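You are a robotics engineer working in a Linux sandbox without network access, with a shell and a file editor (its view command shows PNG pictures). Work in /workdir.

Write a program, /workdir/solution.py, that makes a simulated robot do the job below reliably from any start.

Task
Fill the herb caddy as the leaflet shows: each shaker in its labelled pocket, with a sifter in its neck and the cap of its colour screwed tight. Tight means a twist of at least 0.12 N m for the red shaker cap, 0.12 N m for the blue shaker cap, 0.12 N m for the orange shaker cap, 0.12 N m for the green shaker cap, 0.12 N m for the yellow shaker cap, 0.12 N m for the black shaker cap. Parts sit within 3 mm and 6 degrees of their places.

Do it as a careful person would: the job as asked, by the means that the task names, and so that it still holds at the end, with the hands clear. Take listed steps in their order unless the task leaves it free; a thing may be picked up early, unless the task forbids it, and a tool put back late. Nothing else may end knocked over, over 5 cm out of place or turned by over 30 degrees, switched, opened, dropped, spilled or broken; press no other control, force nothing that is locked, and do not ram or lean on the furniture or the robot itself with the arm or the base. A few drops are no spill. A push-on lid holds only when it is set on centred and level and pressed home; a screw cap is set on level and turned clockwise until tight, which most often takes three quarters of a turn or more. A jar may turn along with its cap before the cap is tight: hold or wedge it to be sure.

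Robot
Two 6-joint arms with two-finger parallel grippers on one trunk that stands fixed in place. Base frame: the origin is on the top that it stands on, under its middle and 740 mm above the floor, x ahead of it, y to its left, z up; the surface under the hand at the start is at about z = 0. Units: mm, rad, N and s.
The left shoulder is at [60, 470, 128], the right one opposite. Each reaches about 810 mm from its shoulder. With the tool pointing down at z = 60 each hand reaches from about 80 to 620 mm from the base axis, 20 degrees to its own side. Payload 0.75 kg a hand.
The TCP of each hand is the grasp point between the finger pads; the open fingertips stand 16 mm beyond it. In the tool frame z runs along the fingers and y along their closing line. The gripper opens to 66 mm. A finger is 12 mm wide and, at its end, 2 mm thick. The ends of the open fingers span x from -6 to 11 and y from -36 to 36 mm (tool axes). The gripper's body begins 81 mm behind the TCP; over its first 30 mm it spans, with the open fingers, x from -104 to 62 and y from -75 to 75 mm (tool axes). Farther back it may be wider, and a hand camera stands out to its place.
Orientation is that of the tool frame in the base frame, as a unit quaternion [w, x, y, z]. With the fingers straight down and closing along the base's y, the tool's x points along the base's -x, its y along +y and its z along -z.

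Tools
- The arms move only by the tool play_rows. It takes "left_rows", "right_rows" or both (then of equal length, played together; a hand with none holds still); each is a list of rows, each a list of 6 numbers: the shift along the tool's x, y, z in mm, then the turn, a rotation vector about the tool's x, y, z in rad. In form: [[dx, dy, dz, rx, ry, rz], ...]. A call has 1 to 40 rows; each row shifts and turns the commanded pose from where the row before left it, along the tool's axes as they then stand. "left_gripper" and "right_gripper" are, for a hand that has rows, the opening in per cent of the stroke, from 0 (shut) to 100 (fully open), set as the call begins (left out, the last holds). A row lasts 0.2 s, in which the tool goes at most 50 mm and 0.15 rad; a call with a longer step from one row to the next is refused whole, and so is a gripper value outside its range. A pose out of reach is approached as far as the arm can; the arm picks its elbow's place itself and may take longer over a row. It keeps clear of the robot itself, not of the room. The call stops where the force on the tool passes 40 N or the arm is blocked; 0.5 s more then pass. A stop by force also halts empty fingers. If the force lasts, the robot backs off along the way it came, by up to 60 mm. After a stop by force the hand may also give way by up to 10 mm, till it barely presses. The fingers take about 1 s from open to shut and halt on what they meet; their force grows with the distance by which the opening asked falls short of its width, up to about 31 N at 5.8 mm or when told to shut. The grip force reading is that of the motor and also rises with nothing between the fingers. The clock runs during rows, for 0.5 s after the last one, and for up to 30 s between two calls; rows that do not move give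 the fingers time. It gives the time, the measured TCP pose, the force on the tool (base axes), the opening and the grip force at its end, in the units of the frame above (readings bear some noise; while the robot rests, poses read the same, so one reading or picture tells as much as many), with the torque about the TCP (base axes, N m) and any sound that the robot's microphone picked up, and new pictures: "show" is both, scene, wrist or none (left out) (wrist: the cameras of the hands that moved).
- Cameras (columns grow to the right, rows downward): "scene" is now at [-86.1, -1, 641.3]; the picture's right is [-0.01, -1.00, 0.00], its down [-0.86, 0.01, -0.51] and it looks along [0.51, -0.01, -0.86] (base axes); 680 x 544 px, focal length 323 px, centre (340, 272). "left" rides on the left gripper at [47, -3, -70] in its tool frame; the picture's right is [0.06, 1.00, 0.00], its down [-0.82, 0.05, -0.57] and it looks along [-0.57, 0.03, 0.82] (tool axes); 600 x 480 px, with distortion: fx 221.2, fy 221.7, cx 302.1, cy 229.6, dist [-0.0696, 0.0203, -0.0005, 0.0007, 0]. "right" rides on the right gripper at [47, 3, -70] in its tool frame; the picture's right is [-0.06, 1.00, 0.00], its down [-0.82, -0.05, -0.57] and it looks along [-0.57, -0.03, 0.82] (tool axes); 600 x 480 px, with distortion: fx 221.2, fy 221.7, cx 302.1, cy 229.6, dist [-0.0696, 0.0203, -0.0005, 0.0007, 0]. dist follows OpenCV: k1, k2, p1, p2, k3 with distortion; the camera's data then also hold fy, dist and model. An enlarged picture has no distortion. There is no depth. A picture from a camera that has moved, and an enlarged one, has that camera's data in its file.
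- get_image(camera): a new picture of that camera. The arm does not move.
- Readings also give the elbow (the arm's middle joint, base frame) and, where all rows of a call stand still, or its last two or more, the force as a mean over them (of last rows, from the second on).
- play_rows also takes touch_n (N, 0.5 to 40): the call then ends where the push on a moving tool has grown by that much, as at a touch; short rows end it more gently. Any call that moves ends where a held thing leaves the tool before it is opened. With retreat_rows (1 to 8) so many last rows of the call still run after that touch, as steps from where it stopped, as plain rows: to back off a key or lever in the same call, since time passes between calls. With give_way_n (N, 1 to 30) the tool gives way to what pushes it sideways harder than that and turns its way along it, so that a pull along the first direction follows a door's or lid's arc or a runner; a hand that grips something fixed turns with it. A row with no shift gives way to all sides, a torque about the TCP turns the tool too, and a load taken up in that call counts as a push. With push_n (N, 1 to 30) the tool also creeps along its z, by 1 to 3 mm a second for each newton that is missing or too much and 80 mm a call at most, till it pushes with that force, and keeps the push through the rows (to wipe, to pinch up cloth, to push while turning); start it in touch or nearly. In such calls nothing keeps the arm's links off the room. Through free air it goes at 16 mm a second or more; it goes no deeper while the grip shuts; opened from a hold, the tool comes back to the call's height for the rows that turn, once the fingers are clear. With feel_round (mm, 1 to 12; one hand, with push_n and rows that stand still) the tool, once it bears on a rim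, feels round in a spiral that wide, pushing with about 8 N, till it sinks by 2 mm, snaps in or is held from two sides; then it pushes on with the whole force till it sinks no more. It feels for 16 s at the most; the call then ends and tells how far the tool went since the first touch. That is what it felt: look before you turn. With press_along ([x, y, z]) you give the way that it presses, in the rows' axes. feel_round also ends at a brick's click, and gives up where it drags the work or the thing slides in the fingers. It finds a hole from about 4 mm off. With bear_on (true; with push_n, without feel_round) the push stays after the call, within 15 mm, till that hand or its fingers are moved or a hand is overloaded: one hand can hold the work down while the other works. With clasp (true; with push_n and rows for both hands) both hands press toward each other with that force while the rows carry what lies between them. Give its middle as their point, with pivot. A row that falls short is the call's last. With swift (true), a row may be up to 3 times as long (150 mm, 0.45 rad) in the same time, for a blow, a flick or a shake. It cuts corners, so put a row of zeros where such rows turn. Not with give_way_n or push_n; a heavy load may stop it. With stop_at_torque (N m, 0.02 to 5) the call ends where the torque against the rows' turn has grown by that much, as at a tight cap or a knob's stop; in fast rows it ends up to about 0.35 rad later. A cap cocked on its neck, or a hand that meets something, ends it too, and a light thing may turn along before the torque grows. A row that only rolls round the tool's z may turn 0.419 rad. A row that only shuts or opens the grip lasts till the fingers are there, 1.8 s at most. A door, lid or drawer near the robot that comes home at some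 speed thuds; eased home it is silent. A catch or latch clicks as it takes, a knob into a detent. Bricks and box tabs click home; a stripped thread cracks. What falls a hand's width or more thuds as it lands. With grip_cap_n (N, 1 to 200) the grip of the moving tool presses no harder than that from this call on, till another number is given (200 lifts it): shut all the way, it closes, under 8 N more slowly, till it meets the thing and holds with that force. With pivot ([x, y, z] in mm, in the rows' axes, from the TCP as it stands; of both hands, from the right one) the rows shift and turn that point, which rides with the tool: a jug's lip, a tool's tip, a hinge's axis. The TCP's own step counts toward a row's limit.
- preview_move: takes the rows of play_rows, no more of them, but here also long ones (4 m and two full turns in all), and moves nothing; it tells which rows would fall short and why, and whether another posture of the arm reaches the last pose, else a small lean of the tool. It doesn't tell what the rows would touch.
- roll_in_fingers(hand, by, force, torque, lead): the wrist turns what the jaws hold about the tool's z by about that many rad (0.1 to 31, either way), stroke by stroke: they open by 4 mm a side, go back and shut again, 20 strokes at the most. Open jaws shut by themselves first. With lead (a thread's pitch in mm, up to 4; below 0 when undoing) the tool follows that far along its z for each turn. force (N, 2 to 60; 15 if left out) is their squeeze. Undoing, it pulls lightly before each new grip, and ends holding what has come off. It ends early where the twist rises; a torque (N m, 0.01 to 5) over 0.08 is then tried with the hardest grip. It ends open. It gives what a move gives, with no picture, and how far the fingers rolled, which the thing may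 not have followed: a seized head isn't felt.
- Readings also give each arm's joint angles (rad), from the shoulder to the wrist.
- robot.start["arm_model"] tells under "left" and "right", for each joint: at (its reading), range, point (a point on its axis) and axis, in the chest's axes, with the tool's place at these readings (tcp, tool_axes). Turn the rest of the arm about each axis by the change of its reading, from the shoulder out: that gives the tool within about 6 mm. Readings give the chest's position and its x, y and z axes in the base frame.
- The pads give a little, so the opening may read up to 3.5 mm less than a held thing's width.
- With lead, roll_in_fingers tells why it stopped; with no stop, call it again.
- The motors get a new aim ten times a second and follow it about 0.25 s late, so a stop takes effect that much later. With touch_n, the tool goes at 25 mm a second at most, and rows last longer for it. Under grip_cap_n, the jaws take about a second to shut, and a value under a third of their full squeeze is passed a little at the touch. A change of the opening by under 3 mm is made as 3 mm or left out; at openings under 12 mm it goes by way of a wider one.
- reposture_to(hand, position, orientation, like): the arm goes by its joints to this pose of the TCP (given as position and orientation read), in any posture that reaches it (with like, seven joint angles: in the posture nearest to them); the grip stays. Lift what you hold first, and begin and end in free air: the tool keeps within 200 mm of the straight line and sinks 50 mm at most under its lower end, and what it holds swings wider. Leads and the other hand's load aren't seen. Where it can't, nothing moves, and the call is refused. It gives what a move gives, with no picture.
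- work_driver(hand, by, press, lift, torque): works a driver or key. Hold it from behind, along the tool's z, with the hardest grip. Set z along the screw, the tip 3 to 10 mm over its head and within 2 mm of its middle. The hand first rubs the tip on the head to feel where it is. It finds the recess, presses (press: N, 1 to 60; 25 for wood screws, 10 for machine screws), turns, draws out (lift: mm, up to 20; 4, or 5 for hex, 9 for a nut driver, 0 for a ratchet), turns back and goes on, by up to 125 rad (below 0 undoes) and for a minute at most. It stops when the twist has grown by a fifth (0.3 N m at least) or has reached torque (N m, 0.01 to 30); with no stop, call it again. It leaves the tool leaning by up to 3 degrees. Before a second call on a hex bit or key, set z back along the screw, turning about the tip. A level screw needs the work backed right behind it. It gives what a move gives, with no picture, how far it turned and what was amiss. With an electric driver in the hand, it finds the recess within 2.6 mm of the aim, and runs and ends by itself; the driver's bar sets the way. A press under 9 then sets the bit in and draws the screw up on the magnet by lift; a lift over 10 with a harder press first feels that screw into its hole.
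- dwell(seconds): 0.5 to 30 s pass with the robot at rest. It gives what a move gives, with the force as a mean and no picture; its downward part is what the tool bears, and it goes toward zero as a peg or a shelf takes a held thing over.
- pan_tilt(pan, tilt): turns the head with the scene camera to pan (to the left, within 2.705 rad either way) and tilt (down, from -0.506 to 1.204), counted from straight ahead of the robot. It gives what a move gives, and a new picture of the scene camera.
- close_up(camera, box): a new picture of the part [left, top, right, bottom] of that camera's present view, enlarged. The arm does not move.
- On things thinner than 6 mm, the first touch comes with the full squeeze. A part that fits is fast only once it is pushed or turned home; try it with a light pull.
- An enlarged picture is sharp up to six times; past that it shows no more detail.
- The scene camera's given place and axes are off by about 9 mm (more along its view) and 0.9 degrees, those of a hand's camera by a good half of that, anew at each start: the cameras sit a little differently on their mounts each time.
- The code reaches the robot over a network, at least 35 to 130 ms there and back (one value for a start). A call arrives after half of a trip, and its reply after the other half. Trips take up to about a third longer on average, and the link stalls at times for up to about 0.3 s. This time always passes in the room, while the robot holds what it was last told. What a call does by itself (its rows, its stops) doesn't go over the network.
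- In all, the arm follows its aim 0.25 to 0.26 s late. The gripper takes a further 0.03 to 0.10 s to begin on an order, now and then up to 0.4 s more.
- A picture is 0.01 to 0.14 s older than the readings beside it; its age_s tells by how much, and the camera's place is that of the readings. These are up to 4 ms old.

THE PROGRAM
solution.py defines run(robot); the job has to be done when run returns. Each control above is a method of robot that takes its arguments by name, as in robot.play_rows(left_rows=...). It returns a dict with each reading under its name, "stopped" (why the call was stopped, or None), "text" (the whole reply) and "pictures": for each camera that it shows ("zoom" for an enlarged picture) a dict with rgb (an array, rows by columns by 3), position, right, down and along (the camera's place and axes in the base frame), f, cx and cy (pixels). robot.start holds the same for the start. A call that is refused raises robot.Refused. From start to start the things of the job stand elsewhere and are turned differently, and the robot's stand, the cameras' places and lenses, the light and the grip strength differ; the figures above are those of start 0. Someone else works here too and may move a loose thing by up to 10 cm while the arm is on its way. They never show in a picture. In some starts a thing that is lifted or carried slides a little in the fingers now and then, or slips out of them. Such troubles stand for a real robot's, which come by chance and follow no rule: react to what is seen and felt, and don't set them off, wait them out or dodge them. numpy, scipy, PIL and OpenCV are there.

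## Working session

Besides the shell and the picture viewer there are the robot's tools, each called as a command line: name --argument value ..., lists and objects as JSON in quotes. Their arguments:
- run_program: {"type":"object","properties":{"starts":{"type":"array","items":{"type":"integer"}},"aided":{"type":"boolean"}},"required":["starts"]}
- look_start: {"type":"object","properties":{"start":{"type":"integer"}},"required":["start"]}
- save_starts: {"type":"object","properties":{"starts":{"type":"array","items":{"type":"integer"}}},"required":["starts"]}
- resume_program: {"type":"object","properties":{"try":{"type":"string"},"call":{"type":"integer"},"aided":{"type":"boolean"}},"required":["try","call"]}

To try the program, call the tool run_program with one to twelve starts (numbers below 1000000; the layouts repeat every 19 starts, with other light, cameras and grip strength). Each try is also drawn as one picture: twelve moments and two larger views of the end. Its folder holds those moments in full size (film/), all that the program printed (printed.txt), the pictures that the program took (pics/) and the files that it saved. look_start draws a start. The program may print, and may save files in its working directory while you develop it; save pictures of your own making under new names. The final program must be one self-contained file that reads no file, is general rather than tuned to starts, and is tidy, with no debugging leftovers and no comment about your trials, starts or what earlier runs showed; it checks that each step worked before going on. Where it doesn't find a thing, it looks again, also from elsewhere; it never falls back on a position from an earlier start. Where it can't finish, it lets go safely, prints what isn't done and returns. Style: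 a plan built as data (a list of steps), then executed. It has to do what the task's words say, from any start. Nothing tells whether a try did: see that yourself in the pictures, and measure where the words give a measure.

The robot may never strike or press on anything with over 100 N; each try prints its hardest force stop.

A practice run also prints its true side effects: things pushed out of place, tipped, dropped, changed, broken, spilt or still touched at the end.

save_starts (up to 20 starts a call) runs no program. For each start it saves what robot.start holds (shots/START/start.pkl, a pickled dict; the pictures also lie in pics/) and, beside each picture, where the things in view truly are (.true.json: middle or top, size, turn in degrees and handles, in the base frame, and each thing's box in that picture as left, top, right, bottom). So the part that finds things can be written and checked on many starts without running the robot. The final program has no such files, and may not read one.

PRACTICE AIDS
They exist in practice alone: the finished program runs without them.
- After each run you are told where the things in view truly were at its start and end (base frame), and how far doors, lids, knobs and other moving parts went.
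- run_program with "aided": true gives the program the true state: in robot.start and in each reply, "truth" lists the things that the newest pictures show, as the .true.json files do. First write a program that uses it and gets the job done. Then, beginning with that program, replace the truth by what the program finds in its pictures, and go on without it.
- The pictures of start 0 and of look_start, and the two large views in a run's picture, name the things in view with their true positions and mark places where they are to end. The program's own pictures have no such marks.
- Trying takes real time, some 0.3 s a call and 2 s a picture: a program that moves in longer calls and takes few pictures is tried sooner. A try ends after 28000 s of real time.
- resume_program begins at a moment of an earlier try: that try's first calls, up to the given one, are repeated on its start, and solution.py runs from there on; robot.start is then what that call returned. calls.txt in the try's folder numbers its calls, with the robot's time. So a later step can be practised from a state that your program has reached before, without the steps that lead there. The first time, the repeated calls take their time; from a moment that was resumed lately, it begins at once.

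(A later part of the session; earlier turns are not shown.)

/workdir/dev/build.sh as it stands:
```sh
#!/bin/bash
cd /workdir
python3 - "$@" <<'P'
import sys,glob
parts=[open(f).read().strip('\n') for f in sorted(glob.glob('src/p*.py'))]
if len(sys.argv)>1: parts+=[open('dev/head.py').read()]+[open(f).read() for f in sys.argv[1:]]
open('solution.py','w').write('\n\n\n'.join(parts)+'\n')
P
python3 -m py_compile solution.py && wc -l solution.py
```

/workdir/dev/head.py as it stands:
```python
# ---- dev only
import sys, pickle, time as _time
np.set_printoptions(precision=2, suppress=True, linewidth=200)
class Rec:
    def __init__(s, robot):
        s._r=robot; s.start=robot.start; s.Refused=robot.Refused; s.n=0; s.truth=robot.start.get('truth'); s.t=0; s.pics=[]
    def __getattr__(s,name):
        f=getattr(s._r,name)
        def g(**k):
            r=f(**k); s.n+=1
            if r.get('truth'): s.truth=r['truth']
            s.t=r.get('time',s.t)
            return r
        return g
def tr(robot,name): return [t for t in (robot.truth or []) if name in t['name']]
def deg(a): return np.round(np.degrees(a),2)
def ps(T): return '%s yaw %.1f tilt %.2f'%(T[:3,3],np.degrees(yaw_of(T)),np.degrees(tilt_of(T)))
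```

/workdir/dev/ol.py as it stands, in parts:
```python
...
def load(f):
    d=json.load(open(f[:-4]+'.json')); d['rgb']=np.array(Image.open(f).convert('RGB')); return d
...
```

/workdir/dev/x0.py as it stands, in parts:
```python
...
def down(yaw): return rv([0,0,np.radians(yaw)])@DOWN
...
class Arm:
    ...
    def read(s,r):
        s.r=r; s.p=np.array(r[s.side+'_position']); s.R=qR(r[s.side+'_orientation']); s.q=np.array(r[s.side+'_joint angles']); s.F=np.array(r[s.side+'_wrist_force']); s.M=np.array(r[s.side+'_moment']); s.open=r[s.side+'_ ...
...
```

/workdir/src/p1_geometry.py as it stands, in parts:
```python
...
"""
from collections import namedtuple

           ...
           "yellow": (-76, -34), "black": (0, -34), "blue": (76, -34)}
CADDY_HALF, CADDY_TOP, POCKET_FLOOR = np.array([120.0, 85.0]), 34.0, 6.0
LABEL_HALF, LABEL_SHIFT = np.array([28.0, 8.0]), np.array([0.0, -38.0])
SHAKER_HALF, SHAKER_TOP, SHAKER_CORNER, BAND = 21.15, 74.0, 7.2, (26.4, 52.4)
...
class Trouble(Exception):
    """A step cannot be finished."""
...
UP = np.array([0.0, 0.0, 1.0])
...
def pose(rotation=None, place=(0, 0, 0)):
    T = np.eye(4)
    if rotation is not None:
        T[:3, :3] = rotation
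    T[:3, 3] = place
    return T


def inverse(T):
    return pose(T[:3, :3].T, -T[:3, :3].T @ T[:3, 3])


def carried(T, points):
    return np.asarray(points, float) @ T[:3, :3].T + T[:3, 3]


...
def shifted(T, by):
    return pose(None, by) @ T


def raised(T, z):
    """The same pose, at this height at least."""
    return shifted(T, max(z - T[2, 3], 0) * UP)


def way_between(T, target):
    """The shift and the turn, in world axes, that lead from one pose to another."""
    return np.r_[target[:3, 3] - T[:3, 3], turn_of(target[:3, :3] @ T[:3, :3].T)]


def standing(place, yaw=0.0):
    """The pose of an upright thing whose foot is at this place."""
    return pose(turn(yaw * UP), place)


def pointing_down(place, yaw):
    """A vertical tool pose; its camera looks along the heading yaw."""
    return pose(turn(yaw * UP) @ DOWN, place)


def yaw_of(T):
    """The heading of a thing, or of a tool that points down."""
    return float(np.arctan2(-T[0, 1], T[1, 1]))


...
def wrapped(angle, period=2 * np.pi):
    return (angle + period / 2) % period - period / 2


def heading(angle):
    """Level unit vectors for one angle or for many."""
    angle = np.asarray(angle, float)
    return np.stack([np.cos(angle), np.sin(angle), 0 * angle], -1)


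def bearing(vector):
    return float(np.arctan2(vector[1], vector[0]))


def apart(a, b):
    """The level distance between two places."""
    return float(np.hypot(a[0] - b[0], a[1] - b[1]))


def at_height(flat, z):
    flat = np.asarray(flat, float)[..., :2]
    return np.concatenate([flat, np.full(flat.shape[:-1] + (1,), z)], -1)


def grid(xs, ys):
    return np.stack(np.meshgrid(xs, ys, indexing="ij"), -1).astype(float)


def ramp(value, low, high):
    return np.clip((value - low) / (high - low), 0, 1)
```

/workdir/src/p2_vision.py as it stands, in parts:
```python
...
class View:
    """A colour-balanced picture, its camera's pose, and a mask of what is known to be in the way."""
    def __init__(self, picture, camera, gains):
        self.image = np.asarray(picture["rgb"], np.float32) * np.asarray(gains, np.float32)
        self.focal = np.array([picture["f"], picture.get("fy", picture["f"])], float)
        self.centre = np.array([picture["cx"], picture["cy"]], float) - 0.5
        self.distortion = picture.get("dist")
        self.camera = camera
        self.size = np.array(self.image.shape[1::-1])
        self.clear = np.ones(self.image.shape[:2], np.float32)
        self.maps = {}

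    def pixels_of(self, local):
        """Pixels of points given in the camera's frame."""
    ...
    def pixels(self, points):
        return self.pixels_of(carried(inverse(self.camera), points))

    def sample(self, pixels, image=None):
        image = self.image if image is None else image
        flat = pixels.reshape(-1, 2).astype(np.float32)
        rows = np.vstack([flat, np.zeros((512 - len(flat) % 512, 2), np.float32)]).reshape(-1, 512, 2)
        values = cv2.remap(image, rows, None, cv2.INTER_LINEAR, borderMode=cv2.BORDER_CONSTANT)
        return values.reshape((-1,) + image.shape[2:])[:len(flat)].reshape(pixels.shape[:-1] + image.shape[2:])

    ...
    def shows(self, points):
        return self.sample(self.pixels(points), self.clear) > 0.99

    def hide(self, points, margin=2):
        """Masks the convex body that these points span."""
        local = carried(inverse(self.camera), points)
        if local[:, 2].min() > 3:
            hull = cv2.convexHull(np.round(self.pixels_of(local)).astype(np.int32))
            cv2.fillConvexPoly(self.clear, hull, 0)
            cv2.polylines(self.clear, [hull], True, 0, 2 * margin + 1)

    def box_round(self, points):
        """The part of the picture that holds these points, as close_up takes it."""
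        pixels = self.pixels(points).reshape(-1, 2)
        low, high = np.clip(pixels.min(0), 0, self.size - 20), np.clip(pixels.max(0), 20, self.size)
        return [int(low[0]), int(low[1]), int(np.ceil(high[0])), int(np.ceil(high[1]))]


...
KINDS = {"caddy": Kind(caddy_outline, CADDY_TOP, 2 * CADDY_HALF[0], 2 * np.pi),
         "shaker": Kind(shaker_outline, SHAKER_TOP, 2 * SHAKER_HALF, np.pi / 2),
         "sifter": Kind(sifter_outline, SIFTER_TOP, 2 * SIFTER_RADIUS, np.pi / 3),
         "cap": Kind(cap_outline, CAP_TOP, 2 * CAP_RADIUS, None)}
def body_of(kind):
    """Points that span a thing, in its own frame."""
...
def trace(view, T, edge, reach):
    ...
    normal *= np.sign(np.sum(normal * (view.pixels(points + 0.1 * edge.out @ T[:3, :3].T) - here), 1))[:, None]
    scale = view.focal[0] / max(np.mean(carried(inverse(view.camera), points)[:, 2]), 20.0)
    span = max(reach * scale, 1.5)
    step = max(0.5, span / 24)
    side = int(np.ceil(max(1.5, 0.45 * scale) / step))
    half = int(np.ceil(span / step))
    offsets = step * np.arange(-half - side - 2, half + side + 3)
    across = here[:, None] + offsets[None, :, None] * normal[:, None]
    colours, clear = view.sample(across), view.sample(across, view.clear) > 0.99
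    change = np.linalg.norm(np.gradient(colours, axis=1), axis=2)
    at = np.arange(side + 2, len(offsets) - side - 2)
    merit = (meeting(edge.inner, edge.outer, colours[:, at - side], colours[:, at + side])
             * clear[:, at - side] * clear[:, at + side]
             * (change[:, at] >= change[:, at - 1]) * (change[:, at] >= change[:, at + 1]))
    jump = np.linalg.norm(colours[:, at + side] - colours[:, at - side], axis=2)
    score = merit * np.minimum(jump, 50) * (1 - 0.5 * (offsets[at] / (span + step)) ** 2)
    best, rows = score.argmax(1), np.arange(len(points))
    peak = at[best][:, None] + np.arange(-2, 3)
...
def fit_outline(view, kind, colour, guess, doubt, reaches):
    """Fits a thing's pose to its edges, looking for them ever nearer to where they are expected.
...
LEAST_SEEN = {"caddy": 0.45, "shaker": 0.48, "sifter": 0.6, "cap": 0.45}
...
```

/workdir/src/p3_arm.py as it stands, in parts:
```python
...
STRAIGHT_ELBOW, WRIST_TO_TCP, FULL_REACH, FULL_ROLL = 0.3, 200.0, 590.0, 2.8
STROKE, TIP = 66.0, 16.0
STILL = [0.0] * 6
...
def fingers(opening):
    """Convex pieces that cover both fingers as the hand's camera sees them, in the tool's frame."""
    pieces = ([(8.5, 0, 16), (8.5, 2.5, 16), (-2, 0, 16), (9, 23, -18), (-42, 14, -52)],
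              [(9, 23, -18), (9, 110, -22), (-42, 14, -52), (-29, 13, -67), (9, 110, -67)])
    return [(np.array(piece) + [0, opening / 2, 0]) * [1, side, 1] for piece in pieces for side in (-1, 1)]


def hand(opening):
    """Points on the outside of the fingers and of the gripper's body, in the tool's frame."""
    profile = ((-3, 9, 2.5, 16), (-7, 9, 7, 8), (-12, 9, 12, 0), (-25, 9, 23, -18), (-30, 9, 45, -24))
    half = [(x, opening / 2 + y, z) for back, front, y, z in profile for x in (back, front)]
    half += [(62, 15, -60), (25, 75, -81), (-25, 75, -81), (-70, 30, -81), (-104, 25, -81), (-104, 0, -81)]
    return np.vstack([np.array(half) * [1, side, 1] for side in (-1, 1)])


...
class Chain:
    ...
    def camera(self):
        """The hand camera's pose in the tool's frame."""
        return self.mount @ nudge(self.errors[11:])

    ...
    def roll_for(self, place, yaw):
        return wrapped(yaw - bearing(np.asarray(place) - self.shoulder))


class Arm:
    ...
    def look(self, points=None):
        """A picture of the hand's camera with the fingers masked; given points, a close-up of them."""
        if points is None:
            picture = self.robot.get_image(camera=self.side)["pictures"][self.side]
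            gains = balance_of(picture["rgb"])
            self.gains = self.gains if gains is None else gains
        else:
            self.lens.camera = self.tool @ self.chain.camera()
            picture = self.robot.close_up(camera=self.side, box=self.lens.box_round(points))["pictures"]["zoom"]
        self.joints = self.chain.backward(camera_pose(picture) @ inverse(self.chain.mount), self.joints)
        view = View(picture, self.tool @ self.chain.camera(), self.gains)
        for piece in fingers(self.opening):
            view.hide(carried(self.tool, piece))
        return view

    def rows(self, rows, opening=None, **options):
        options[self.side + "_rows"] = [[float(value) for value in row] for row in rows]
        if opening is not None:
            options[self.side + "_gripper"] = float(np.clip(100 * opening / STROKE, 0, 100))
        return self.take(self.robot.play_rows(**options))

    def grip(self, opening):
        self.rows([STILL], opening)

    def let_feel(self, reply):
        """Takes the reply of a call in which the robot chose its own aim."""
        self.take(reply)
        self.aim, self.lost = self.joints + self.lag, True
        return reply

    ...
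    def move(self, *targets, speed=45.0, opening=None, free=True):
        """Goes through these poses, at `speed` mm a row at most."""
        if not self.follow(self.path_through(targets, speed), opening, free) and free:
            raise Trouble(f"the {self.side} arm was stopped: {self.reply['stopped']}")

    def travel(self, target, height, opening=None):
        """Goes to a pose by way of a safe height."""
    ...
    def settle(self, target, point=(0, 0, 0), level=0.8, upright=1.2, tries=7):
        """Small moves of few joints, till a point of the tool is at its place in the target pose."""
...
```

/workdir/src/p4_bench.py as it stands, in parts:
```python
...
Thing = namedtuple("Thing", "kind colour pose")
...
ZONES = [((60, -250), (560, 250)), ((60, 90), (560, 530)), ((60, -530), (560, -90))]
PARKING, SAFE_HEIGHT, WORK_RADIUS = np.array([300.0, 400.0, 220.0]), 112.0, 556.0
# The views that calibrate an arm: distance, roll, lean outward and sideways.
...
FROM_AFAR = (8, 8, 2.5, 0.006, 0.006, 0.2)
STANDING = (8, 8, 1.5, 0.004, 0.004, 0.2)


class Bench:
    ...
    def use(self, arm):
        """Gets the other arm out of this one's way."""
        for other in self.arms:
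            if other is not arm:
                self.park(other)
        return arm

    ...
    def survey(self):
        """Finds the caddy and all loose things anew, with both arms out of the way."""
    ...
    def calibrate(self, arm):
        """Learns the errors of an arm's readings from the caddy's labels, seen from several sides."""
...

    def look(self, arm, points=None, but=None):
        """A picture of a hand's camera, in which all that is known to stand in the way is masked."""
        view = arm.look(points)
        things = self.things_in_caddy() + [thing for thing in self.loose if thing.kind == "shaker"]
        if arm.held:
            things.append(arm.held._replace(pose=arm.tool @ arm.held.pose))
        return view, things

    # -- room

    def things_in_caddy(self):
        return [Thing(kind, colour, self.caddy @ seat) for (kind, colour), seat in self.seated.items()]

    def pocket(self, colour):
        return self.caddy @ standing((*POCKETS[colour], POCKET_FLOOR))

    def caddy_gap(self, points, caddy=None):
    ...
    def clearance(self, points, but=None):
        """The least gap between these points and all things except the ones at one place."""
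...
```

```bash
cd /workdir && python3 - <<'E'
p='/workdir/src/p2_vision.py'; s=open(p).read()
s=s.replace('''        self.maps = {}

''','''        self.floor = -np.inf
        self.maps = {}

''',1)
a=s.index('    def hide(self'); b=s.index('    def box_round')
s=s[:a]+'''    def without(self, bodies, floor=-np.inf):
        """The same view with convex bodies, each given by points, masked, and all below a height too."""
        view = copy.copy(self)
        view.clear, view.floor = self.clear.copy(), floor
        for points in bodies:
            local = carried(inverse(self.camera), points)
            if local[:, 2].min() > 3:
                hull = cv2.convexHull(np.round(self.pixels_of(local)).astype(np.int32))
                cv2.fillConvexPoly(view.clear, hull, 0)
                cv2.polylines(view.clear, [hull], True, 0, 5)
        return view

'''+s[b:]
s=s.replace("    colours, clear = view.sample(across), view.sample(across, view.clear) > 0.99\n","    colours = view.sample(across)\n    clear = (view.sample(across, view.clear) > 0.99) & (points[:, 2:] > view.floor)\n")
open(p,'w').write(s)
p='/workdir/src/p1_geometry.py'; s=open(p).read()
s=s.replace("from collections import","import copy\nfrom collections import")
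open(p,'w').write(s)
p='/workdir/src/p3_arm.py'; s=open(p).read()
s=s.replace('''        for piece in fingers(self.opening):
            view.hide(carried(self.tool, piece))
        return view
''','''        return view.without(carried(self.tool, piece) for piece in fingers(self.opening))
''')
open(p,'w').write(s)
p='/workdir/src/p4_bench.py'; s=open(p).read()
a=s.index('    def look(self, arm'); b=s.index('    # -- room')
s=s[:a]+'''    def towards(self, arm, view, place, floor=-np.inf):
        """The view, masked where a held thing, or a thing nearer than this place, is in the way."""
        eye = view.camera[:3, 3]
        things = [thing for thing in self.loose + self.things_in_caddy() if place is None
                  or apart(thing.pose[:3, 3], place) > 25 and apart(thing.pose[:3, 3], eye) < apart(place, eye)]
        if arm.held:
            things.append(arm.held._replace(pose=arm.tool @ arm.held.pose))
        return view.without((carried(thing.pose, body_of(thing.kind)) for thing in things), floor)

    def check_caddy(self, arm, view):
        """Corrects the caddy's pose to what this hand sees."""
        fit = fit_outline(self.towards(arm, view, None), "caddy", None, self.caddy, NEAR_BY, (4, 3, 2, 1.2, 0.8))
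        if fit.seen < LEAST_SEEN["caddy"] or fit.count < 30:
            raise Trouble("the caddy is not where it was")
        self.caddy = fit.pose

    def check_held(self, arm):
        """Measures how the held thing sits in the fingers."""
        kind, colour, seat = arm.held
        view = arm.look(carried(arm.tool @ seat, 1.25 * body_of(kind)))
        fit = find_near(view, kind, colour, arm.tool @ seat, 8, IN_HAND)
        if fit is None:
            raise Trouble(f"the {kind} is not seen in the fingers")
        arm.held = Thing(kind, colour, inverse(arm.tool) @ fit.pose)

'''+s[b:]
s=s.replace('''STANDING = (8, 8, 1.5, 0.004, 0.004, 0.2)
''','''STANDING = (8, 8, 1.0, 0.004, 0.004, 0.2)
LYING = (8, 8, 3.0, 0.05, 0.05, 0.2)
NEAR_BY = (3, 3, 0.7, 0.002, 0.002, 0.02)
IN_POCKET = (0.8, 0.8, 0.4, 0.004, 0.004, 0.02)
IN_HAND = (3, 3, 3, 0.02, 0.02, 0.1)
''').replace("220.0]), 112.0, 556.0","220.0]), 125.0, 556.0")
open(p,'w').write(s)
E
cat > src/p5_work.py <<'E'
# ------------------------------------------------------------------ handling

# How a thing is taken: the TCP's height over its foot, its axis along the tool's x, and the open gap.
Grasp = namedtuple("Grasp", "height ahead opening")
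GRASPS = {"shaker": Grasp(58.0, 3.0, 60.0), "sifter": Grasp(23.5, 3.0, 47.0), "cap": Grasp(21.0, 1.0, 56.0)}


def grasp_of(thing, yaw):
    """The tool pose, of this heading, that takes a thing."""
    grasp, own = GRASPS[thing.kind], yaw - yaw_of(thing.pose)
    return thing.pose @ pointing_down(grasp.ahead * heading(own) + grasp.height * UP, own)


def yaws_for(kind, yaw):
    """The headings from which a thing of this kind and heading can be held."""
    return yaw + np.arange(0, 2 * np.pi - 0.01, np.pi / 2 if kind == "shaker" else np.pi / 12)


def unevenness(view, thing, yaw):
    """How strong the edges are where the fingertips would come down: a tray's rim shows so."""
    across, along = heading(yaw + np.pi / 2), heading(yaw)
    spots = grid([*range(-32, -21, 2), *range(22, 33, 2)], range(-12, 9, 2))
    points = thing.pose[:3, 3] + 9 * UP + spots[..., :1] * across + spots[..., 1:] * along
    grey = np.log(view.sample(view.pixels(points)).mean(-1) + 10)
    change = [np.abs(np.diff(part, axis=axis))[np.delete(seen, 0, axis) & np.delete(seen, -1, axis)]
              for part, seen in zip(np.split(grey, 2), np.split(view.shows(points), 2)) for axis in (0, 1)]
    return float(np.mean(np.append(ramp(np.concatenate(change), 0.06, 0.2), 0.1)))


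class Hands(Bench):
    """Takes things up and puts them down."""

    def reaches(self, arm, place):
        return apart(place, arm.chain.shoulder + arm.chain.errors[8:11]) <= WORK_RADIUS

    def merit(self, arm, tool, opening, place):
        """How good a tool pose is to work in: clear of things, and easy on the wrist."""
        roll = abs(arm.chain.roll_for(place, yaw_of(tool)))
        points = carried(tool, hand(opening))
        ahead = max(points[:, 0].max() - 500, 0)
        return min(self.clearance(points, but=place), 12) - roll - 100 * (roll > FULL_ROLL) - 0.1 * ahead

    def best_yaw(self, arm, thing, view=None):
        def merit(yaw):
            rough = unevenness(view, thing, yaw) if view and thing.kind != "shaker" else 0
            return self.merit(arm, grasp_of(thing, yaw), GRASPS[thing.kind].opening, thing.pose[:3, 3]) - 60 * rough

        return max(yaws_for(thing.kind, yaw_of(thing.pose)), key=merit)

    def see_again(self, arm, view, thing, within):
        """Finds a loose thing in a hand's picture, at about its known place, and notes where it is."""
        view = self.towards(arm, view, thing.pose[:3, 3])
        fit = find_near(view, *thing, within, LYING if thing.kind == "sifter" else STANDING)
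        if fit is None:
            raise Trouble(f"the {thing.kind} is not where it was")
        self.forget(thing)
        self.loose.append(thing._replace(pose=fit.pose))
        return self.loose[-1]

    def forget(self, thing):
        self.loose = [other for other in self.loose if other is not thing]

    def pick(self, arm, thing):
        kind, opening = thing.kind, GRASPS[thing.kind].opening
        yaw = self.best_yaw(self.use(arm), thing)
        arm.travel(raised(grasp_of(thing, yaw), SAFE_HEIGHT), SAFE_HEIGHT, opening)
        view = arm.look()
        thing = self.see_again(arm, view, thing, 20)
        yaw = self.best_yaw(arm, thing, view)
        over = TIP + KINDS[kind].top + 8 - GRASPS[kind].height
        arm.travel(shifted(grasp_of(thing, yaw), over * UP), SAFE_HEIGHT)
        thing = self.see_again(arm, arm.look(carried(thing.pose, 1.4 * body_of(kind))), thing, 8)
        if kind == "shaker":
            yaw += wrapped(yaw_of(thing.pose) - yaw, np.pi / 2)
        grasp = grasp_of(thing, yaw)
        arm.move(grasp, speed=12)
        arm.settle(grasp, level=1.5, upright=0.8 if kind == "sifter" else 1.5)
        seat = inverse(arm.tool) @ thing.pose
        seat[1, 3] = 0
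        arm.grip(0)
        if abs(arm.opening + 1.5 - KINDS[kind].width) > 4:
            arm.grip(opening)
            raise Trouble(f"the fingers did not close on the {kind}")
        self.forget(thing)
        arm.held = thing._replace(pose=seat)
        arm.move(shifted(arm.tool, 15 * UP), speed=12)

    def holding(self, arm, place, yaw):
        """The tool pose, of about this heading, in which the held thing stands at a pose."""
        twist = yaw - yaw_of(place @ inverse(arm.held.pose))
        if arm.held.kind == "shaker":
            twist -= wrapped(twist, np.pi / 2)
        return place @ standing((0, 0, 0), twist) @ inverse(arm.held.pose)

    def carry(self, arm, place, above, outward=None):
        """Brings the held thing over a pose, its camera looking `outward` if it can; gives the heading."""
        def merit(yaw):
            facing_out = 0 if outward is None else 3 * np.cos(yaw - bearing(outward))
            return self.merit(arm, self.holding(arm, place, yaw), arm.opening + 10, place[:3, 3]) + facing_out

        yaw = max(yaws_for(arm.held.kind, yaw_of(place)), key=merit)
        height = SAFE_HEIGHT - TIP + max(arm.held.pose[2, 3], TIP)
        arm.travel(shifted(self.holding(arm, place, yaw), above * UP), height)
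        return yaw

    def let_go(self, arm):
        """Opens the fingers and draws them up; gives the thing as it was left."""
        thing = arm.held._replace(pose=arm.tool @ arm.held.pose)
        arm.held = None
        arm.grip(KINDS[thing.kind].width + 10)
        return thing

    def set_down(self, arm, place):
        place = standing(at_height(place, 0), yaw_of(arm.tool))
        yaw = self.carry(arm, place, 15)
        self.check_held(arm)
        tool = self.holding(arm, place, yaw)
        arm.move(shifted(tool, 3 * UP), speed=8)
        arm.move(shifted(tool, -2.5 * UP), speed=4, free=False)
        thing = self.let_go(arm)
        self.loose.append(thing._replace(pose=standing(at_height(thing.pose[:3, 3], 0), yaw_of(thing.pose))))
        arm.move(raised(arm.tool, SAFE_HEIGHT), speed=25)
        return self.loose[-1]
E
cat >> dev/head.py <<'E'
def dump_state(b,robot,name):
    d=dict(start={k:v for k,v in robot.start0.items() if k!='truth'},levelling=b.levelling,caddy=b.caddy,loose=[tuple(t) for t in b.loose],seated=b.seated,overview={**b.overview.__dict__,'maps':{}},
           arms=[dict(errors=a.chain.errors,aim=a.aim,lag=a.lag,lost=a.lost,held=a.held and tuple(a.held),gains=a.gains,joints=a.joints,opening=a.opening) for a in b.arms])
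    pickle.dump(d,open(name+'.pkl','wb')); print('CHECKPOINT',name,'call',robot.n)
def load_state(cls,robot,path):
    d=pickle.load(open(path,'rb')); robot.start=robot.start0=d['start']; b=cls(robot)
    b.levelling,b.caddy,b.seated=d['levelling'],d['caddy'],d['seated']; b.loose=[Thing(*t) for t in d['loose']]
    b.overview=View.__new__(View); b.overview.__dict__.update(d['overview'])
    for a,x in zip(b.arms,d['arms']):
        a.chain.errors=x.pop('errors'); h=x.pop('held'); a.__dict__.update(x); a.held=h and Thing(*h)
    return b
_fit_log=[]
def _wrap_find():
    global find_near
    inner=find_near
    def find_near(view,kind,colour,guess,within,doubt):
        f=inner(view,kind,colour,guess,within,doubt)
        print('      see',kind,colour,'none' if f is None else '%s s%.2f n%d'%(np.round(way_between(guess,f.pose)*[1,1,1,57.3,57.3,57.3],1),f.seen,f.count),'#%d'%ROBOT.n)
        pickle.dump(dict(kind=kind,colour=colour,guess=guess,within=within,doubt=doubt,fit=f and tuple(f),view={**view.__dict__,'maps':{},'image':view.image.astype('f2'),'clear':view.clear.astype('u1')}),open('fit_%04d_%s.pkl'%(ROBOT.n,kind),'wb'))
        return f
_wrap_find()
def begin(robot):
    global ROBOT
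    ROBOT=Rec(robot); ROBOT.start0=ROBOT.start; sys.stdout=open('out.txt','w',buffering=1); return ROBOT
def err(a,T): return np.round(way_between(T,a.tool)*[1,1,1,57.3,57.3,57.3],1)
E
cat > dev/e4.py <<'E'
def run(robot):
    robot=begin(robot); t0=_time.time(); b=Hands(robot); b.survey()
    for t in b.loose: print(t.kind,t.colour,ps(t.pose))
    a=b.arms[0]; b.calibrate(a); print('cal',robot.t,_time.time()-t0)
    for c in ('red','black','orange'):
        th=[t for t in b.loose if t[:2]==('shaker',c)][0]
        b.pick(a,th); print('picked',a.opening,ps(a.held.pose),robot.n)
        yaw=b.carry(a,b.pocket(c),CADDY_TOP-POCKET_FLOOR+12,b.pocket(c)[:3,3]-b.caddy[:3,3])
        old=b.caddy; b.check_caddy(a,a.look()); print('caddy',way_between(old,b.caddy)); b.check_held(a); print('held',ps(a.held.pose))
        T=b.holding(a,b.pocket(c),yaw); H=shifted(T,(CADDY_TOP-POCKET_FLOOR+3)*UP)
        a.move(H,speed=8); print('hover',err(a,H)); print(a.settle(H,a.held.pose[:3,3]),err(a,H))
        for dz in (20,8,-2,-6):
            a.move(shifted(T,dz*UP),speed=6,free=False); print('down',dz,err(a,T),a.reply['right_wrist_force'],a.reply['stopped'])
        b.check_held(a); print('held',ps(a.held.pose),'in caddy',ps(inverse(b.caddy)@a.tool@a.held.pose))
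        th=b.let_go(a); b.seated['shaker',c]=inverse(b.caddy)@th.pose
        a.move(raised(a.tool,SAFE_HEIGHT),speed=25); v=a.look(); b.check_caddy(a,v)
        f=find_near(b.towards(a,v,th.pose[:3,3],CADDY_TOP+1),'shaker',c,th.pose,3,(2,2,2,.004,.004,.05)); print('seated',f and ps(inverse(b.caddy)@f.pose),tr(robot,'shaker'))
    dump_state(b,robot,'jars'); print('real',_time.time()-t0)
E
dev/build.sh dev/e4.py
```

```text
1224 solution.py
```

run_program --starts '[3]' --aided true

```text
start 3: the program ran to its end; ended at 130 s after 93 calls; force stops 0; side effects: none; picture: runs/012_start3/film.png
truly, at the start (base frame, mm): bamboo herb caddy middle [358.0, -83.0, 17.0], turned 158.0 degrees; garlic shaker middle [456.0, 301.0, 41.0], turned -95.0 degrees; white sifter middle [310.0, 302.0, 11.0], turned -90.0 degrees; oregano shaker middle [456.0, 229.0, 41.0], turned -86.0 degrees; white sifter middle [310.0, 230.0, 11.0], turned -90.0 degrees; salt shaker middle [455.0, 157.0, 41.0], turned -82.0 degrees; white sifter middle [309.0, 158.0, 11.0], turned -90.0 degrees; chilli shaker middle [456.0, -284.0, 41.0], turned -97.0 degrees; white sifter middle [310.0, -280.0, 11.0], turned -92.0 degrees; pepper shaker middle [454.0, -356.0, 41.0], turned -88.0 degrees; white sifter middle [308.0, -352.0, 11.0], turned -92.0 degrees; seasoning shaker middle [452.0, -428.0, 41.0], turned -84.0 degrees; white sifter middle [210.0, -376.0, 7.0], turned -145.0 degrees; red shaker cap middle [383.0, 302.0, 15.0], turned -90.0 degrees; blue shaker cap middle [383.0, 230.0, 15.0], turned -90.0 degrees; orange shaker cap middle [382.0, 158.0, 15.0], turned -90.0 degrees
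truly, at the end (base frame, mm): bamboo herb caddy middle [359.0, -83.0, 17.0], turned 158.0 degrees; garlic shaker middle [456.0, 301.0, 41.0], turned -95.0 degrees; white sifter middle [310.0, 302.0, 11.0], turned -90.0 degrees; oregano shaker middle [456.0, 229.0, 41.0], turned -86.0 degrees; white sifter middle [310.0, 230.0, 11.0], turned -90.0 degrees; salt shaker middle [455.0, 157.0, 41.0], turned -82.0 degrees; white sifter middle [309.0, 158.0, 11.0], turned -90.0 degrees; chilli shaker middle [341.0, -130.0, 49.0], turned 158.0 degrees; white sifter middle [310.0, -280.0, 11.0], turned -92.0 degrees; pepper shaker middle [370.0, -52.0, 49.0], turned -112.0 degrees; white sifter middle [308.0, -352.0, 11.0], turned -92.0 degrees; seasoning shaker middle [269.0, -102.0, 49.0], turned -22.0 degrees; white sifter middle [210.0, -376.0, 7.0], turned -145.0 degrees; red shaker cap middle [383.0, 302.0, 15.0], turned -90.0 degrees; blue shaker cap middle [383.0, 230.0, 15.0], turned -90.0 degrees; orange shaker cap middle [382.0, 158.0, 15.0], turned -90.0 degrees
```

```bash
cd /workdir && cut -c1-420 runs/012_start3/out.txt
```

```text
sifter None [309.66 294.02   2.25] yaw 29.8 tilt 0.06
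sifter None [ 307.47 -289.97    2.02] yaw 28.3 tilt 0.02
sifter None [308.19 149.5    2.19] yaw 29.4 tilt 0.02
sifter None [309.29 221.93   1.57] yaw 29.2 tilt 0.02
sifter None [ 305.37 -362.3     1.76] yaw 28.3 tilt 0.04
sifter None [ 204.61 -384.      1.84] yaw 34.7 tilt 0.01
shaker green [454.39 219.71   2.88] yaw 93.3 tilt 0.11
shaker red [ 453.13 -294.14    2.1 ] yaw -6.4 tilt 0.23
shaker orange [ 447.57 -437.33    3.29] yaw 6.0 tilt 0.23
shaker yellow [455.25 292.07   2.51] yaw -5.9 tilt 0.18
shaker black [ 450.47 -365.96    2.68] yaw 2.4 tilt 0.13
shaker blue [453.32 147.68   3.28] yaw 7.6 tilt 0.09
cap green [ 381.78 -292.84    0.51] yaw 5.8 tilt 0.24
cap red [383.97 293.84   0.63] yaw -5.0 tilt 0.23
cap orange [381.39 148.7    2.  ] yaw -1.7 tilt 0.08
cap yellow [ 379.1  -365.03    0.87] yaw 2.1 tilt 0.22
cap black [ 377.05 -437.37    0.64] yaw -17.5 tilt 0.17
cap blue [382.51 220.99   1.54] yaw 3.0 tilt 0.07
      see caddy None [-7.4 22.4 -3.   2.7  0.6 -0.5] s0.96 n190 #12
      see caddy None [ 3.   4.9  0.5  0.4 -0.3 -0.2] s1.00 n239 #14
      see caddy None [ 1.5 -2.3  0.3  0.2 -0.   0. ] s1.00 n195 #16
      see caddy None [ 0.8  0.4  1.   0.  -0.1 -0. ] s1.00 n240 #18
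      see caddy None [-0.1  0.2  0.1  0.1  0.   0.1] s1.00 n204 #20
      see caddy None [-0.1  0.1 -0.2  0.   0.  -0. ] s0.91 n209 #22
      see caddy None [-0.2  0.1 -0.3  0.1  0.1  0. ] s0.99 n213 #24
      see caddy None [ 0.  -0.1 -0.1  0.2  0.1  0. ] s1.00 n219 #26
cal 39.8 38.905747175216675
      see shaker red [-2.5 -1.   1.4  0.1  0.  -0.2] s0.77 n86 #28
      see shaker red [ 0.1 -0.   0.2  0.1  0.1 -0.4] s0.85 n94 #30
picked 41.2 [ 3.62  0.   57.19] yaw 90.3 tilt 0.08 33
caddy [-0.76 -0.13 -0.76  0.    0.    0.  ]
      see shaker red [ 0.  -1.5 -1.6 -0.2  0.2  0.4] s0.82 n66 #36
held [ 3.03 -1.43 58.75] yaw 89.9 tilt 0.33
hover [-0.5  0.7  0.2  0.2  0.3 -0.1]
True [-0.4  0.4  0.1  0.1  0.2 -0.1]
down 20 [ 0.   0.1 19.8  0.1  0.   0.2] [0.3, 1.3, 2.0] None
down 8 [ 0.  -0.3  8.   0.1 -0.1  0. ] [1.0, 1.0, 1.9] None
down -2 [-0.1  0.3  5.5  0.3 -0.2  0.1] [-2.3, -1.8, 18.1] None
down -6 [ 0.1  0.6  5.   0.6 -0.5  0. ] [-3.6, -4.3, 21.8] None
      see shaker red [-0.2 -0.5  0.5 -0.7  0.2  0.2] s0.83 n68 #43
held [ 3.04 -1.98 58.27] yaw 89.7 tilt 0.97 in caddy [-0.82 47.49 12.02] yaw 90.3 tilt 0.37
      see shaker red [ 0.1 -0.1  1.   0.1  0.1 -0.1] s0.68 n76 #46
seated [-0.68 47.76 12.39] yaw 90.2 tilt 0.26 [{'name': 'garlic shaker', 'centre': [456.0, 301.0, 41.0], 'size': [42.0, 42.0, 74.0], 'yaw': -95.0, 'tilt': 0, 'foot_top_z': [4.0, 78.0]}, {'name': 'oregano shaker', 'centre': [456.0, 229.0, 41.0], 'size': [42.0, 42.0, 74.0], 'yaw': -86.0, 'tilt': 0, 'foot_top_z': [4.0, 78.0]}, {'name': 'salt shaker', 'centre': [455.0, 157.0, 41.0], 'size': [42.0, 42.0, 74.0], 'yaw': -82
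      see shaker black [-2.6 -1.3  0.3  0.   0.1  0.4] s0.80 n89 #48
      see shaker black [ 0.1 -0.1  0.2  0.1  0.  -0.7] s0.88 n98 #50
picked 41.2 [ 3.91  0.   57.86] yaw 90.2 tilt 0.27 53
caddy [ 0.52  0.22  0.22  0.   -0.    0.  ]
      see shaker black [ 1.8 -0.3 -0.9 -0.1 -0.3  0.3] s0.80 n63 #56
held [ 3.53 -1.79 58.73] yaw 89.9 tilt 0.62
hover [-0.  -0.9 -3.4 -0.3  0.  -0.1]
True [-0.2  0.2  0.   0.2 -0.  -0.1]
down 20 [ 1.1 -0.1 22.2  0.1 -0.1 -0.1] [0.9, 0.0, 1.9] None
down 8 [ 1.  -0.2 10.1 -0.  -0.1 -0.1] [-0.2, -2.0, 0.1] None
down -2 [ 1.1  0.4  4.8  0.3 -0.3 -0.3] [3.6, 3.7, 12.3] None
down -6 [ 1.4  0.9  4.7  0.5 -0.6 -0.4] [0.2, 0.3, 15.2] None
      see shaker black [-0.8  0.4 -0.9  0.2  0.8  0.4] s0.79 n64 #66
held [ 3.44 -0.9  59.59] yaw 89.6 tilt 0.21 in caddy [  0.92 -35.68  10.45] yaw 180.0 tilt 0.71
      see shaker black [ 0.1 -0.5 -0.8 -0.2  0.1 -0.2] s0.72 n81 #69
seated [  1.2  -35.43   9.73] yaw 179.8 tilt 0.54 [{'name': 'garlic shaker', 'centre': [456.0, 301.0, 41.0], 'size': [42.0, 42.0, 74.0], 'yaw': -95.0, 'tilt': 0, 'foot_top_z': [4.0, 78.0]}, {'name': 'oregano shaker', 'centre': [456.0, 229.0, 41.0], 'size': [42.0, 42.0, 74.0], 'yaw': -86.0, 'tilt': 0, 'foot_top_z': [4.0, 78.0]}, {'name': 'salt shaker', 'centre': [455.0, 157.0, 41.0], 'size': [42.0, 42.0, 74.0], 'yaw':
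      see shaker orange [-2.5 -1.4 -0.2  0.2  0.1  0.7] s0.57 n63 #71
      see shaker orange [-0.2 -0.4  0.3 -0.1 -0.  -0.6] s0.85 n94 #73
picked 41.2 [ 3.04  0.   59.22] yaw 90.2 tilt 0.04 76
caddy [-0.98  0.51 -0.07 -0.    0.    0.  ]
      see shaker orange [-0.3  1.4 -1.4 -0.1 -0.3  0.5] s0.86 n71 #79
held [ 2.27 -1.18 60.57] yaw 89.7 tilt 0.36
hover [ 0.8 -1.1 -0.7  0.1  0.2 -0.5]
True [-0.2 -0.1  1.   0.5 -0.1 -0.2]
down 20 [ 0.7  1.9 20.6  0.5 -0.4  0.1] [0.5, 3.3, 2.8] None
down 8 [ 0.7  1.9  9.1  0.6 -0.4  0. ] [0.5, 2.4, 2.5] None
down -2 [ 0.7  2.   5.2  0.8 -0.3  0.2] [-1.2, -0.1, 14.0] None
down -6 [ 0.8  2.2  4.9  1.  -0.5  0.2] [-1.1, -1.5, 21.5] None
      see shaker orange [ 0.2 -0.1  0.1  0.  -0.2 -0.3] s0.87 n72 #90
held [ 2.43 -1.19 60.42] yaw 90.0 tilt 0.57 in caddy [76.67 47.16 11.08] yaw -90.1 tilt 1.15
      see shaker orange [ 0.2  0.5 -0.2 -0.   0.  -0.4] s0.76 n85 #93
seated [76.55 47.03 10.89] yaw -90.4 tilt 1.09 [{'name': 'garlic shaker', 'centre': [456.0, 301.0, 41.0], 'size': [42.0, 42.0, 74.0], 'yaw': -95.0, 'tilt': 0, 'foot_top_z': [4.0, 78.0]}, {'name': 'oregano shaker', 'centre': [456.0, 229.0, 41.0], 'size': [42.0, 42.0, 74.0], 'yaw': -86.0, 'tilt': 0, 'foot_top_z': [4.0, 78.0]}, {'name': 'salt shaker', 'centre': [455.0, 157.0, 41.0], 'size': [42.0, 42.0, 74.0], 'yaw': -8
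CHECKPOINT jars call 93
real 140.52729749679565
```

```bash
cd /workdir && python3 - <<'E'
import re
def sub(p,*prs):
    s=open(p).read()
    for a,b in zip(prs[::2],prs[1::2]):
        assert a in s,a
        s=s.replace(a,b)
    open(p,'w').write(s)
sub('src/p1_geometry.py',"34.0, 6.0","34.0, 12.0")
sub('src/p2_vision.py',"        self.floor = -np.inf\n","",", bodies, floor=-np.inf)",", bodies)","masked, and all below a height too.","masked.","view.clear, view.floor = self.clear.copy(), floor","view.clear = self.clear.copy()",
 "    colours = view.sample(across)\n    clear = (view.sample(across, view.clear) > 0.99) & (points[:, 2:] > view.floor)\n","    colours, clear = view.sample(across), view.sample(across, view.clear) > 0.99\n")
sub('src/p4_bench.py',"place, floor=-np.inf)","place)","(carried(thing.pose, body_of(thing.kind)) for thing in things), floor)","carried(thing.pose, body_of(thing.kind)) for thing in things)",
 '''        fit = fit_outline(self.towards(arm, view, None), "caddy", None, self.caddy, NEAR_BY''','''        level = standing(at_height(self.caddy[:3, 3], 0), yaw_of(self.caddy))
        fit = fit_outline(self.towards(arm, view, None), "caddy", None, level, NEAR_BY''')
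E
cat > dev/sub.py <<'E'
def sub(p,*prs):
    p='/workdir/'+p; s=open(p).read()
    for a,b in zip(prs[::2],prs[1::2]):
        assert a in s,a
        s=s.replace(a,b)
    open(p,'w').write(s)
def between(p,a,b,new):
    p='/workdir/'+p; s=open(p).read(); i=s.index(a); j=s.index(b,i) if b else len(s)
    open(p,'w').write(s[:i]+new+s[j:])
E
cat > dev/e5.py <<'E'
def run(robot):
    robot=begin(robot); t0=_time.time(); b=load_state(Hands,robot,'/workdir/runs/012_start3/jars.pkl'); a=b.arms[0]
    for k in b.seated: b.seated[k]=standing((*b.seated[k][:2,3],POCKET_FLOOR),yaw_of(b.seated[k]))
    S=sorted([t for t in b.loose if t.kind=='sifter'],key=lambda t:t.pose[1,3])
    for c,th,offs in zip(('red','black','orange'),S,([(0,0)],[(3,0),(0,2),(-1.3,0),(0,0)],[(2.5,2)])):
        b.pick(a,th); print('picked',a.opening,ps(a.held.pose),robot.n)
        jar=b.caddy@b.seated['shaker',c]; neck=jar@standing((0,0,SHAKER_TOP))
        yaw=b.carry(a,neck,22,jar[:3,3]-b.caddy[:3,3])
        v=a.look(); old=b.caddy; b.check_caddy(a,v); print('caddy',way_between(old,b.caddy)); b.check_held(a); print('held',ps(a.held.pose))
        jar=b.caddy@b.seated['shaker',c]; v=a.look(carried(jar,1.2*body_of('shaker')))
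        f=find_near(b.towards(a,v,jar[:3,3]),'shaker',c,jar,2,IN_POCKET); jar=f.pose if f else jar
        neck=standing(carried(jar,(0,0,SHAKER_TOP)))
        for off in offs:
            T=shifted(b.holding(a,neck,yaw),(*off,0)); H=shifted(T,3*UP)
            a.move(H,speed=8); print(off,'hover',a.settle(H,a.held.pose[:3,3],level=.6),err(a,H))
            if c=='orange':
                r=a.let_feel(a.rows([STILL]*3,push_n=20,feel_round=4)); print(r['text'][:900]); print(err(a,T)); break
            for dz in (-3,-7,-11,-16,-22,-30):
                a.move(shifted(T,dz*UP),speed=4,free=False); print('  down',dz,err(a,T),a.reply['right_wrist_force'],a.reply['stopped'],a.reply.get('sound'))
                if off!=(0,0) and dz<=-11: break
            if off!=(0,0): a.move(shifted(T,6*UP),speed=6,free=False); print('  up',err(a,T),a.reply['stopped']); b.check_held(a)
        b.check_held(a); print('held',ps(a.held.pose),'in jar',ps(inverse(jar)@a.tool@a.held.pose))
        th=b.let_go(a); b.seated['sifter',c]=inverse(b.caddy)@th.pose
        a.move(raised(a.tool,SAFE_HEIGHT+5),speed=25,free=False); v=a.look(carried(th.pose,1.6*body_of('sifter')))
        f=find_near(v,*th,3,LYING); print('seated',f and ps(inverse(jar)@f.pose),[(t['centre'],t['tilt']) for t in tr(robot,'sifter')])
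    dump_state(b,robot,'sifters'); print('real',_time.time()-t0)
E
dev/build.sh dev/e5.py
```

```text
1231 solution.py
```

resume_program --try "012_start3" --call 93 --aided true

```text
start 3: the program crashed; ended at 171 s after 28 calls; force stops 0; side effects: none; picture: runs/013_start3/film.png
truly, at the start (base frame, mm): bamboo herb caddy middle [358.0, -83.0, 17.0], turned 158.0 degrees; garlic shaker middle [456.0, 301.0, 41.0], turned -95.0 degrees; white sifter middle [310.0, 302.0, 11.0], turned -90.0 degrees; oregano shaker middle [456.0, 229.0, 41.0], turned -86.0 degrees; white sifter middle [310.0, 230.0, 11.0], turned -90.0 degrees; salt shaker middle [455.0, 157.0, 41.0], turned -82.0 degrees; white sifter middle [309.0, 158.0, 11.0], turned -90.0 degrees; chilli shaker middle [456.0, -284.0, 41.0], turned -97.0 degrees; white sifter middle [310.0, -280.0, 11.0], turned -92.0 degrees; pepper shaker middle [454.0, -356.0, 41.0], turned -88.0 degrees; white sifter middle [308.0, -352.0, 11.0], turned -92.0 degrees; seasoning shaker middle [452.0, -428.0, 41.0], turned -84.0 degrees; white sifter middle [210.0, -376.0, 7.0], turned -145.0 degrees; red shaker cap middle [383.0, 302.0, 15.0], turned -90.0 degrees; blue shaker cap middle [383.0, 230.0, 15.0], turned -90.0 degrees; orange shaker cap middle [382.0, 158.0, 15.0], turned -90.0 degrees
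truly, at the end (base frame, mm): bamboo herb caddy middle [359.0, -83.0, 17.0], turned 158.0 degrees; garlic shaker middle [456.0, 301.0, 41.0], turned -95.0 degrees; white sifter middle [310.0, 302.0, 11.0], turned -90.0 degrees; oregano shaker middle [456.0, 229.0, 41.0], turned -86.0 degrees; white sifter middle [310.0, 230.0, 11.0], turned -90.0 degrees; salt shaker middle [455.0, 157.0, 41.0], turned -82.0 degrees; white sifter middle [309.0, 158.0, 11.0], turned -90.0 degrees; chilli shaker middle [341.0, -129.0, 49.0], turned 158.0 degrees; white sifter middle [310.0, -280.0, 11.0], turned -92.0 degrees; pepper shaker middle [370.0, -52.0, 49.0], turned -112.0 degrees; white sifter middle [311.0, -413.0, 11.0], turned -92.0 degrees; seasoning shaker middle [269.0, -102.0, 49.0], turned -22.0 degrees; white sifter middle [341.0, -130.0, 87.0], turned 110.0 degrees; red shaker cap middle [383.0, 302.0, 15.0], turned -90.0 degrees; blue shaker cap middle [383.0, 230.0, 15.0], turned -90.0 degrees; orange shaker cap middle [382.0, 158.0, 15.0], turned -90.0 degrees
Traceback (most recent call last):
  File "solution.py", line 1210, in run
    b.pick(a,th); print('picked',a.opening,ps(a.held.pose),robot.n)
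    ~~~~~~^^^^^^
  File "solution.py", line 1106, in pick
    thing = self.see_again(arm, arm.look(carried(thing.pose, 1.4 * body_of(kind))), thing, 8)
  File "solution.py", line 1089, in see_again
    raise Trouble(f"the {thing.kind} is not where it was")
<run_path>.Trouble: the sifter is not where it was
```

```bash
cd /workdir && cut -c1-700 runs/013_*/out.txt
```

```text
      see sifter None [-2.1 -1.9 -2.8 -1.   0.5 -0.1] s1.00 n70 #2
      see sifter None [ 0.1  0.4 -0.2  0.5 -1.3  0.4] s1.00 n70 #4
picked 33.6 [ 3.77  0.   23.6 ] yaw -30.5 tilt 0.35 7
caddy [-0.36 -0.68 -0.32 -0.    0.    0.  ]
      see sifter None [-1.  -1.1 -2.1  0.2 -0.8  2.7] s0.99 n69 #10
held [ 2.62 -0.84 25.7 ] yaw -33.1 tilt 0.71
      see shaker red [-0.   0.1  0.2  0.   0.  -0.4] s0.76 n68 #11
(0, 0) hover True [ 0.2  0.5 -0.3 -0.2 -0.3  0.2]
  down -3 [-0.2  0.3 -4.1 -0.   0.   0.2] [-0.1, 0.4, 3.0] None None
  down -7 [ 0.3  0.5 -7.2  0.1 -0.   0.2] [1.1, 1.2, 8.2] None None
  down -11 [ 0.7  1.3 -7.5  0.2 -0.2  0.2] [-0.1, 0.3, 13.8] None None
  down -16 [ 0.8  1.8 -7.7  0.7 -0.4  0.2] [-0.7, -0.8, 17.6] None None
  down -22 [ 1.3  3.1 -7.9  1.4 -1.   0.1] [-1.7, -2.2, 25.8] None None
  down -30 [ 1.4  3.8 -9.3  1.9 -1.5  0.2] [-5.7, -6.1, 31.1] None None
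      see sifter None [-0.5 -0.5  1.3 -0.6  0.8  1.9] s1.00 n70 #21
held [ 2.07 -1.28 24.4 ] yaw -35.1 tilt 0.76 in jar [-2.68  1.05 66.37] yaw 50.6 tilt 1.41
      see sifter None [-1.  -2.1  0.7 -0.5  0.7 -8.8] s1.00 n70 #24
seated [-0.34  0.9  67.08] yaw 41.9 tilt 0.68 [([310.0, 302.0, 11.0], 0), ([310.0, 230.0, 11.0], 0), ([309.0, 158.0, 11.0], 0), ([310.0, -280.0, 11.0], 0), ([308.0, -352.0, 11.0], 0), ([341.0, -130.0, 87.0], 0)]
      see sifter None [-3.8  0.7  0.2  0.4  0.4  0. ] s1.00 n70 #26
      see sifter None none #28
```

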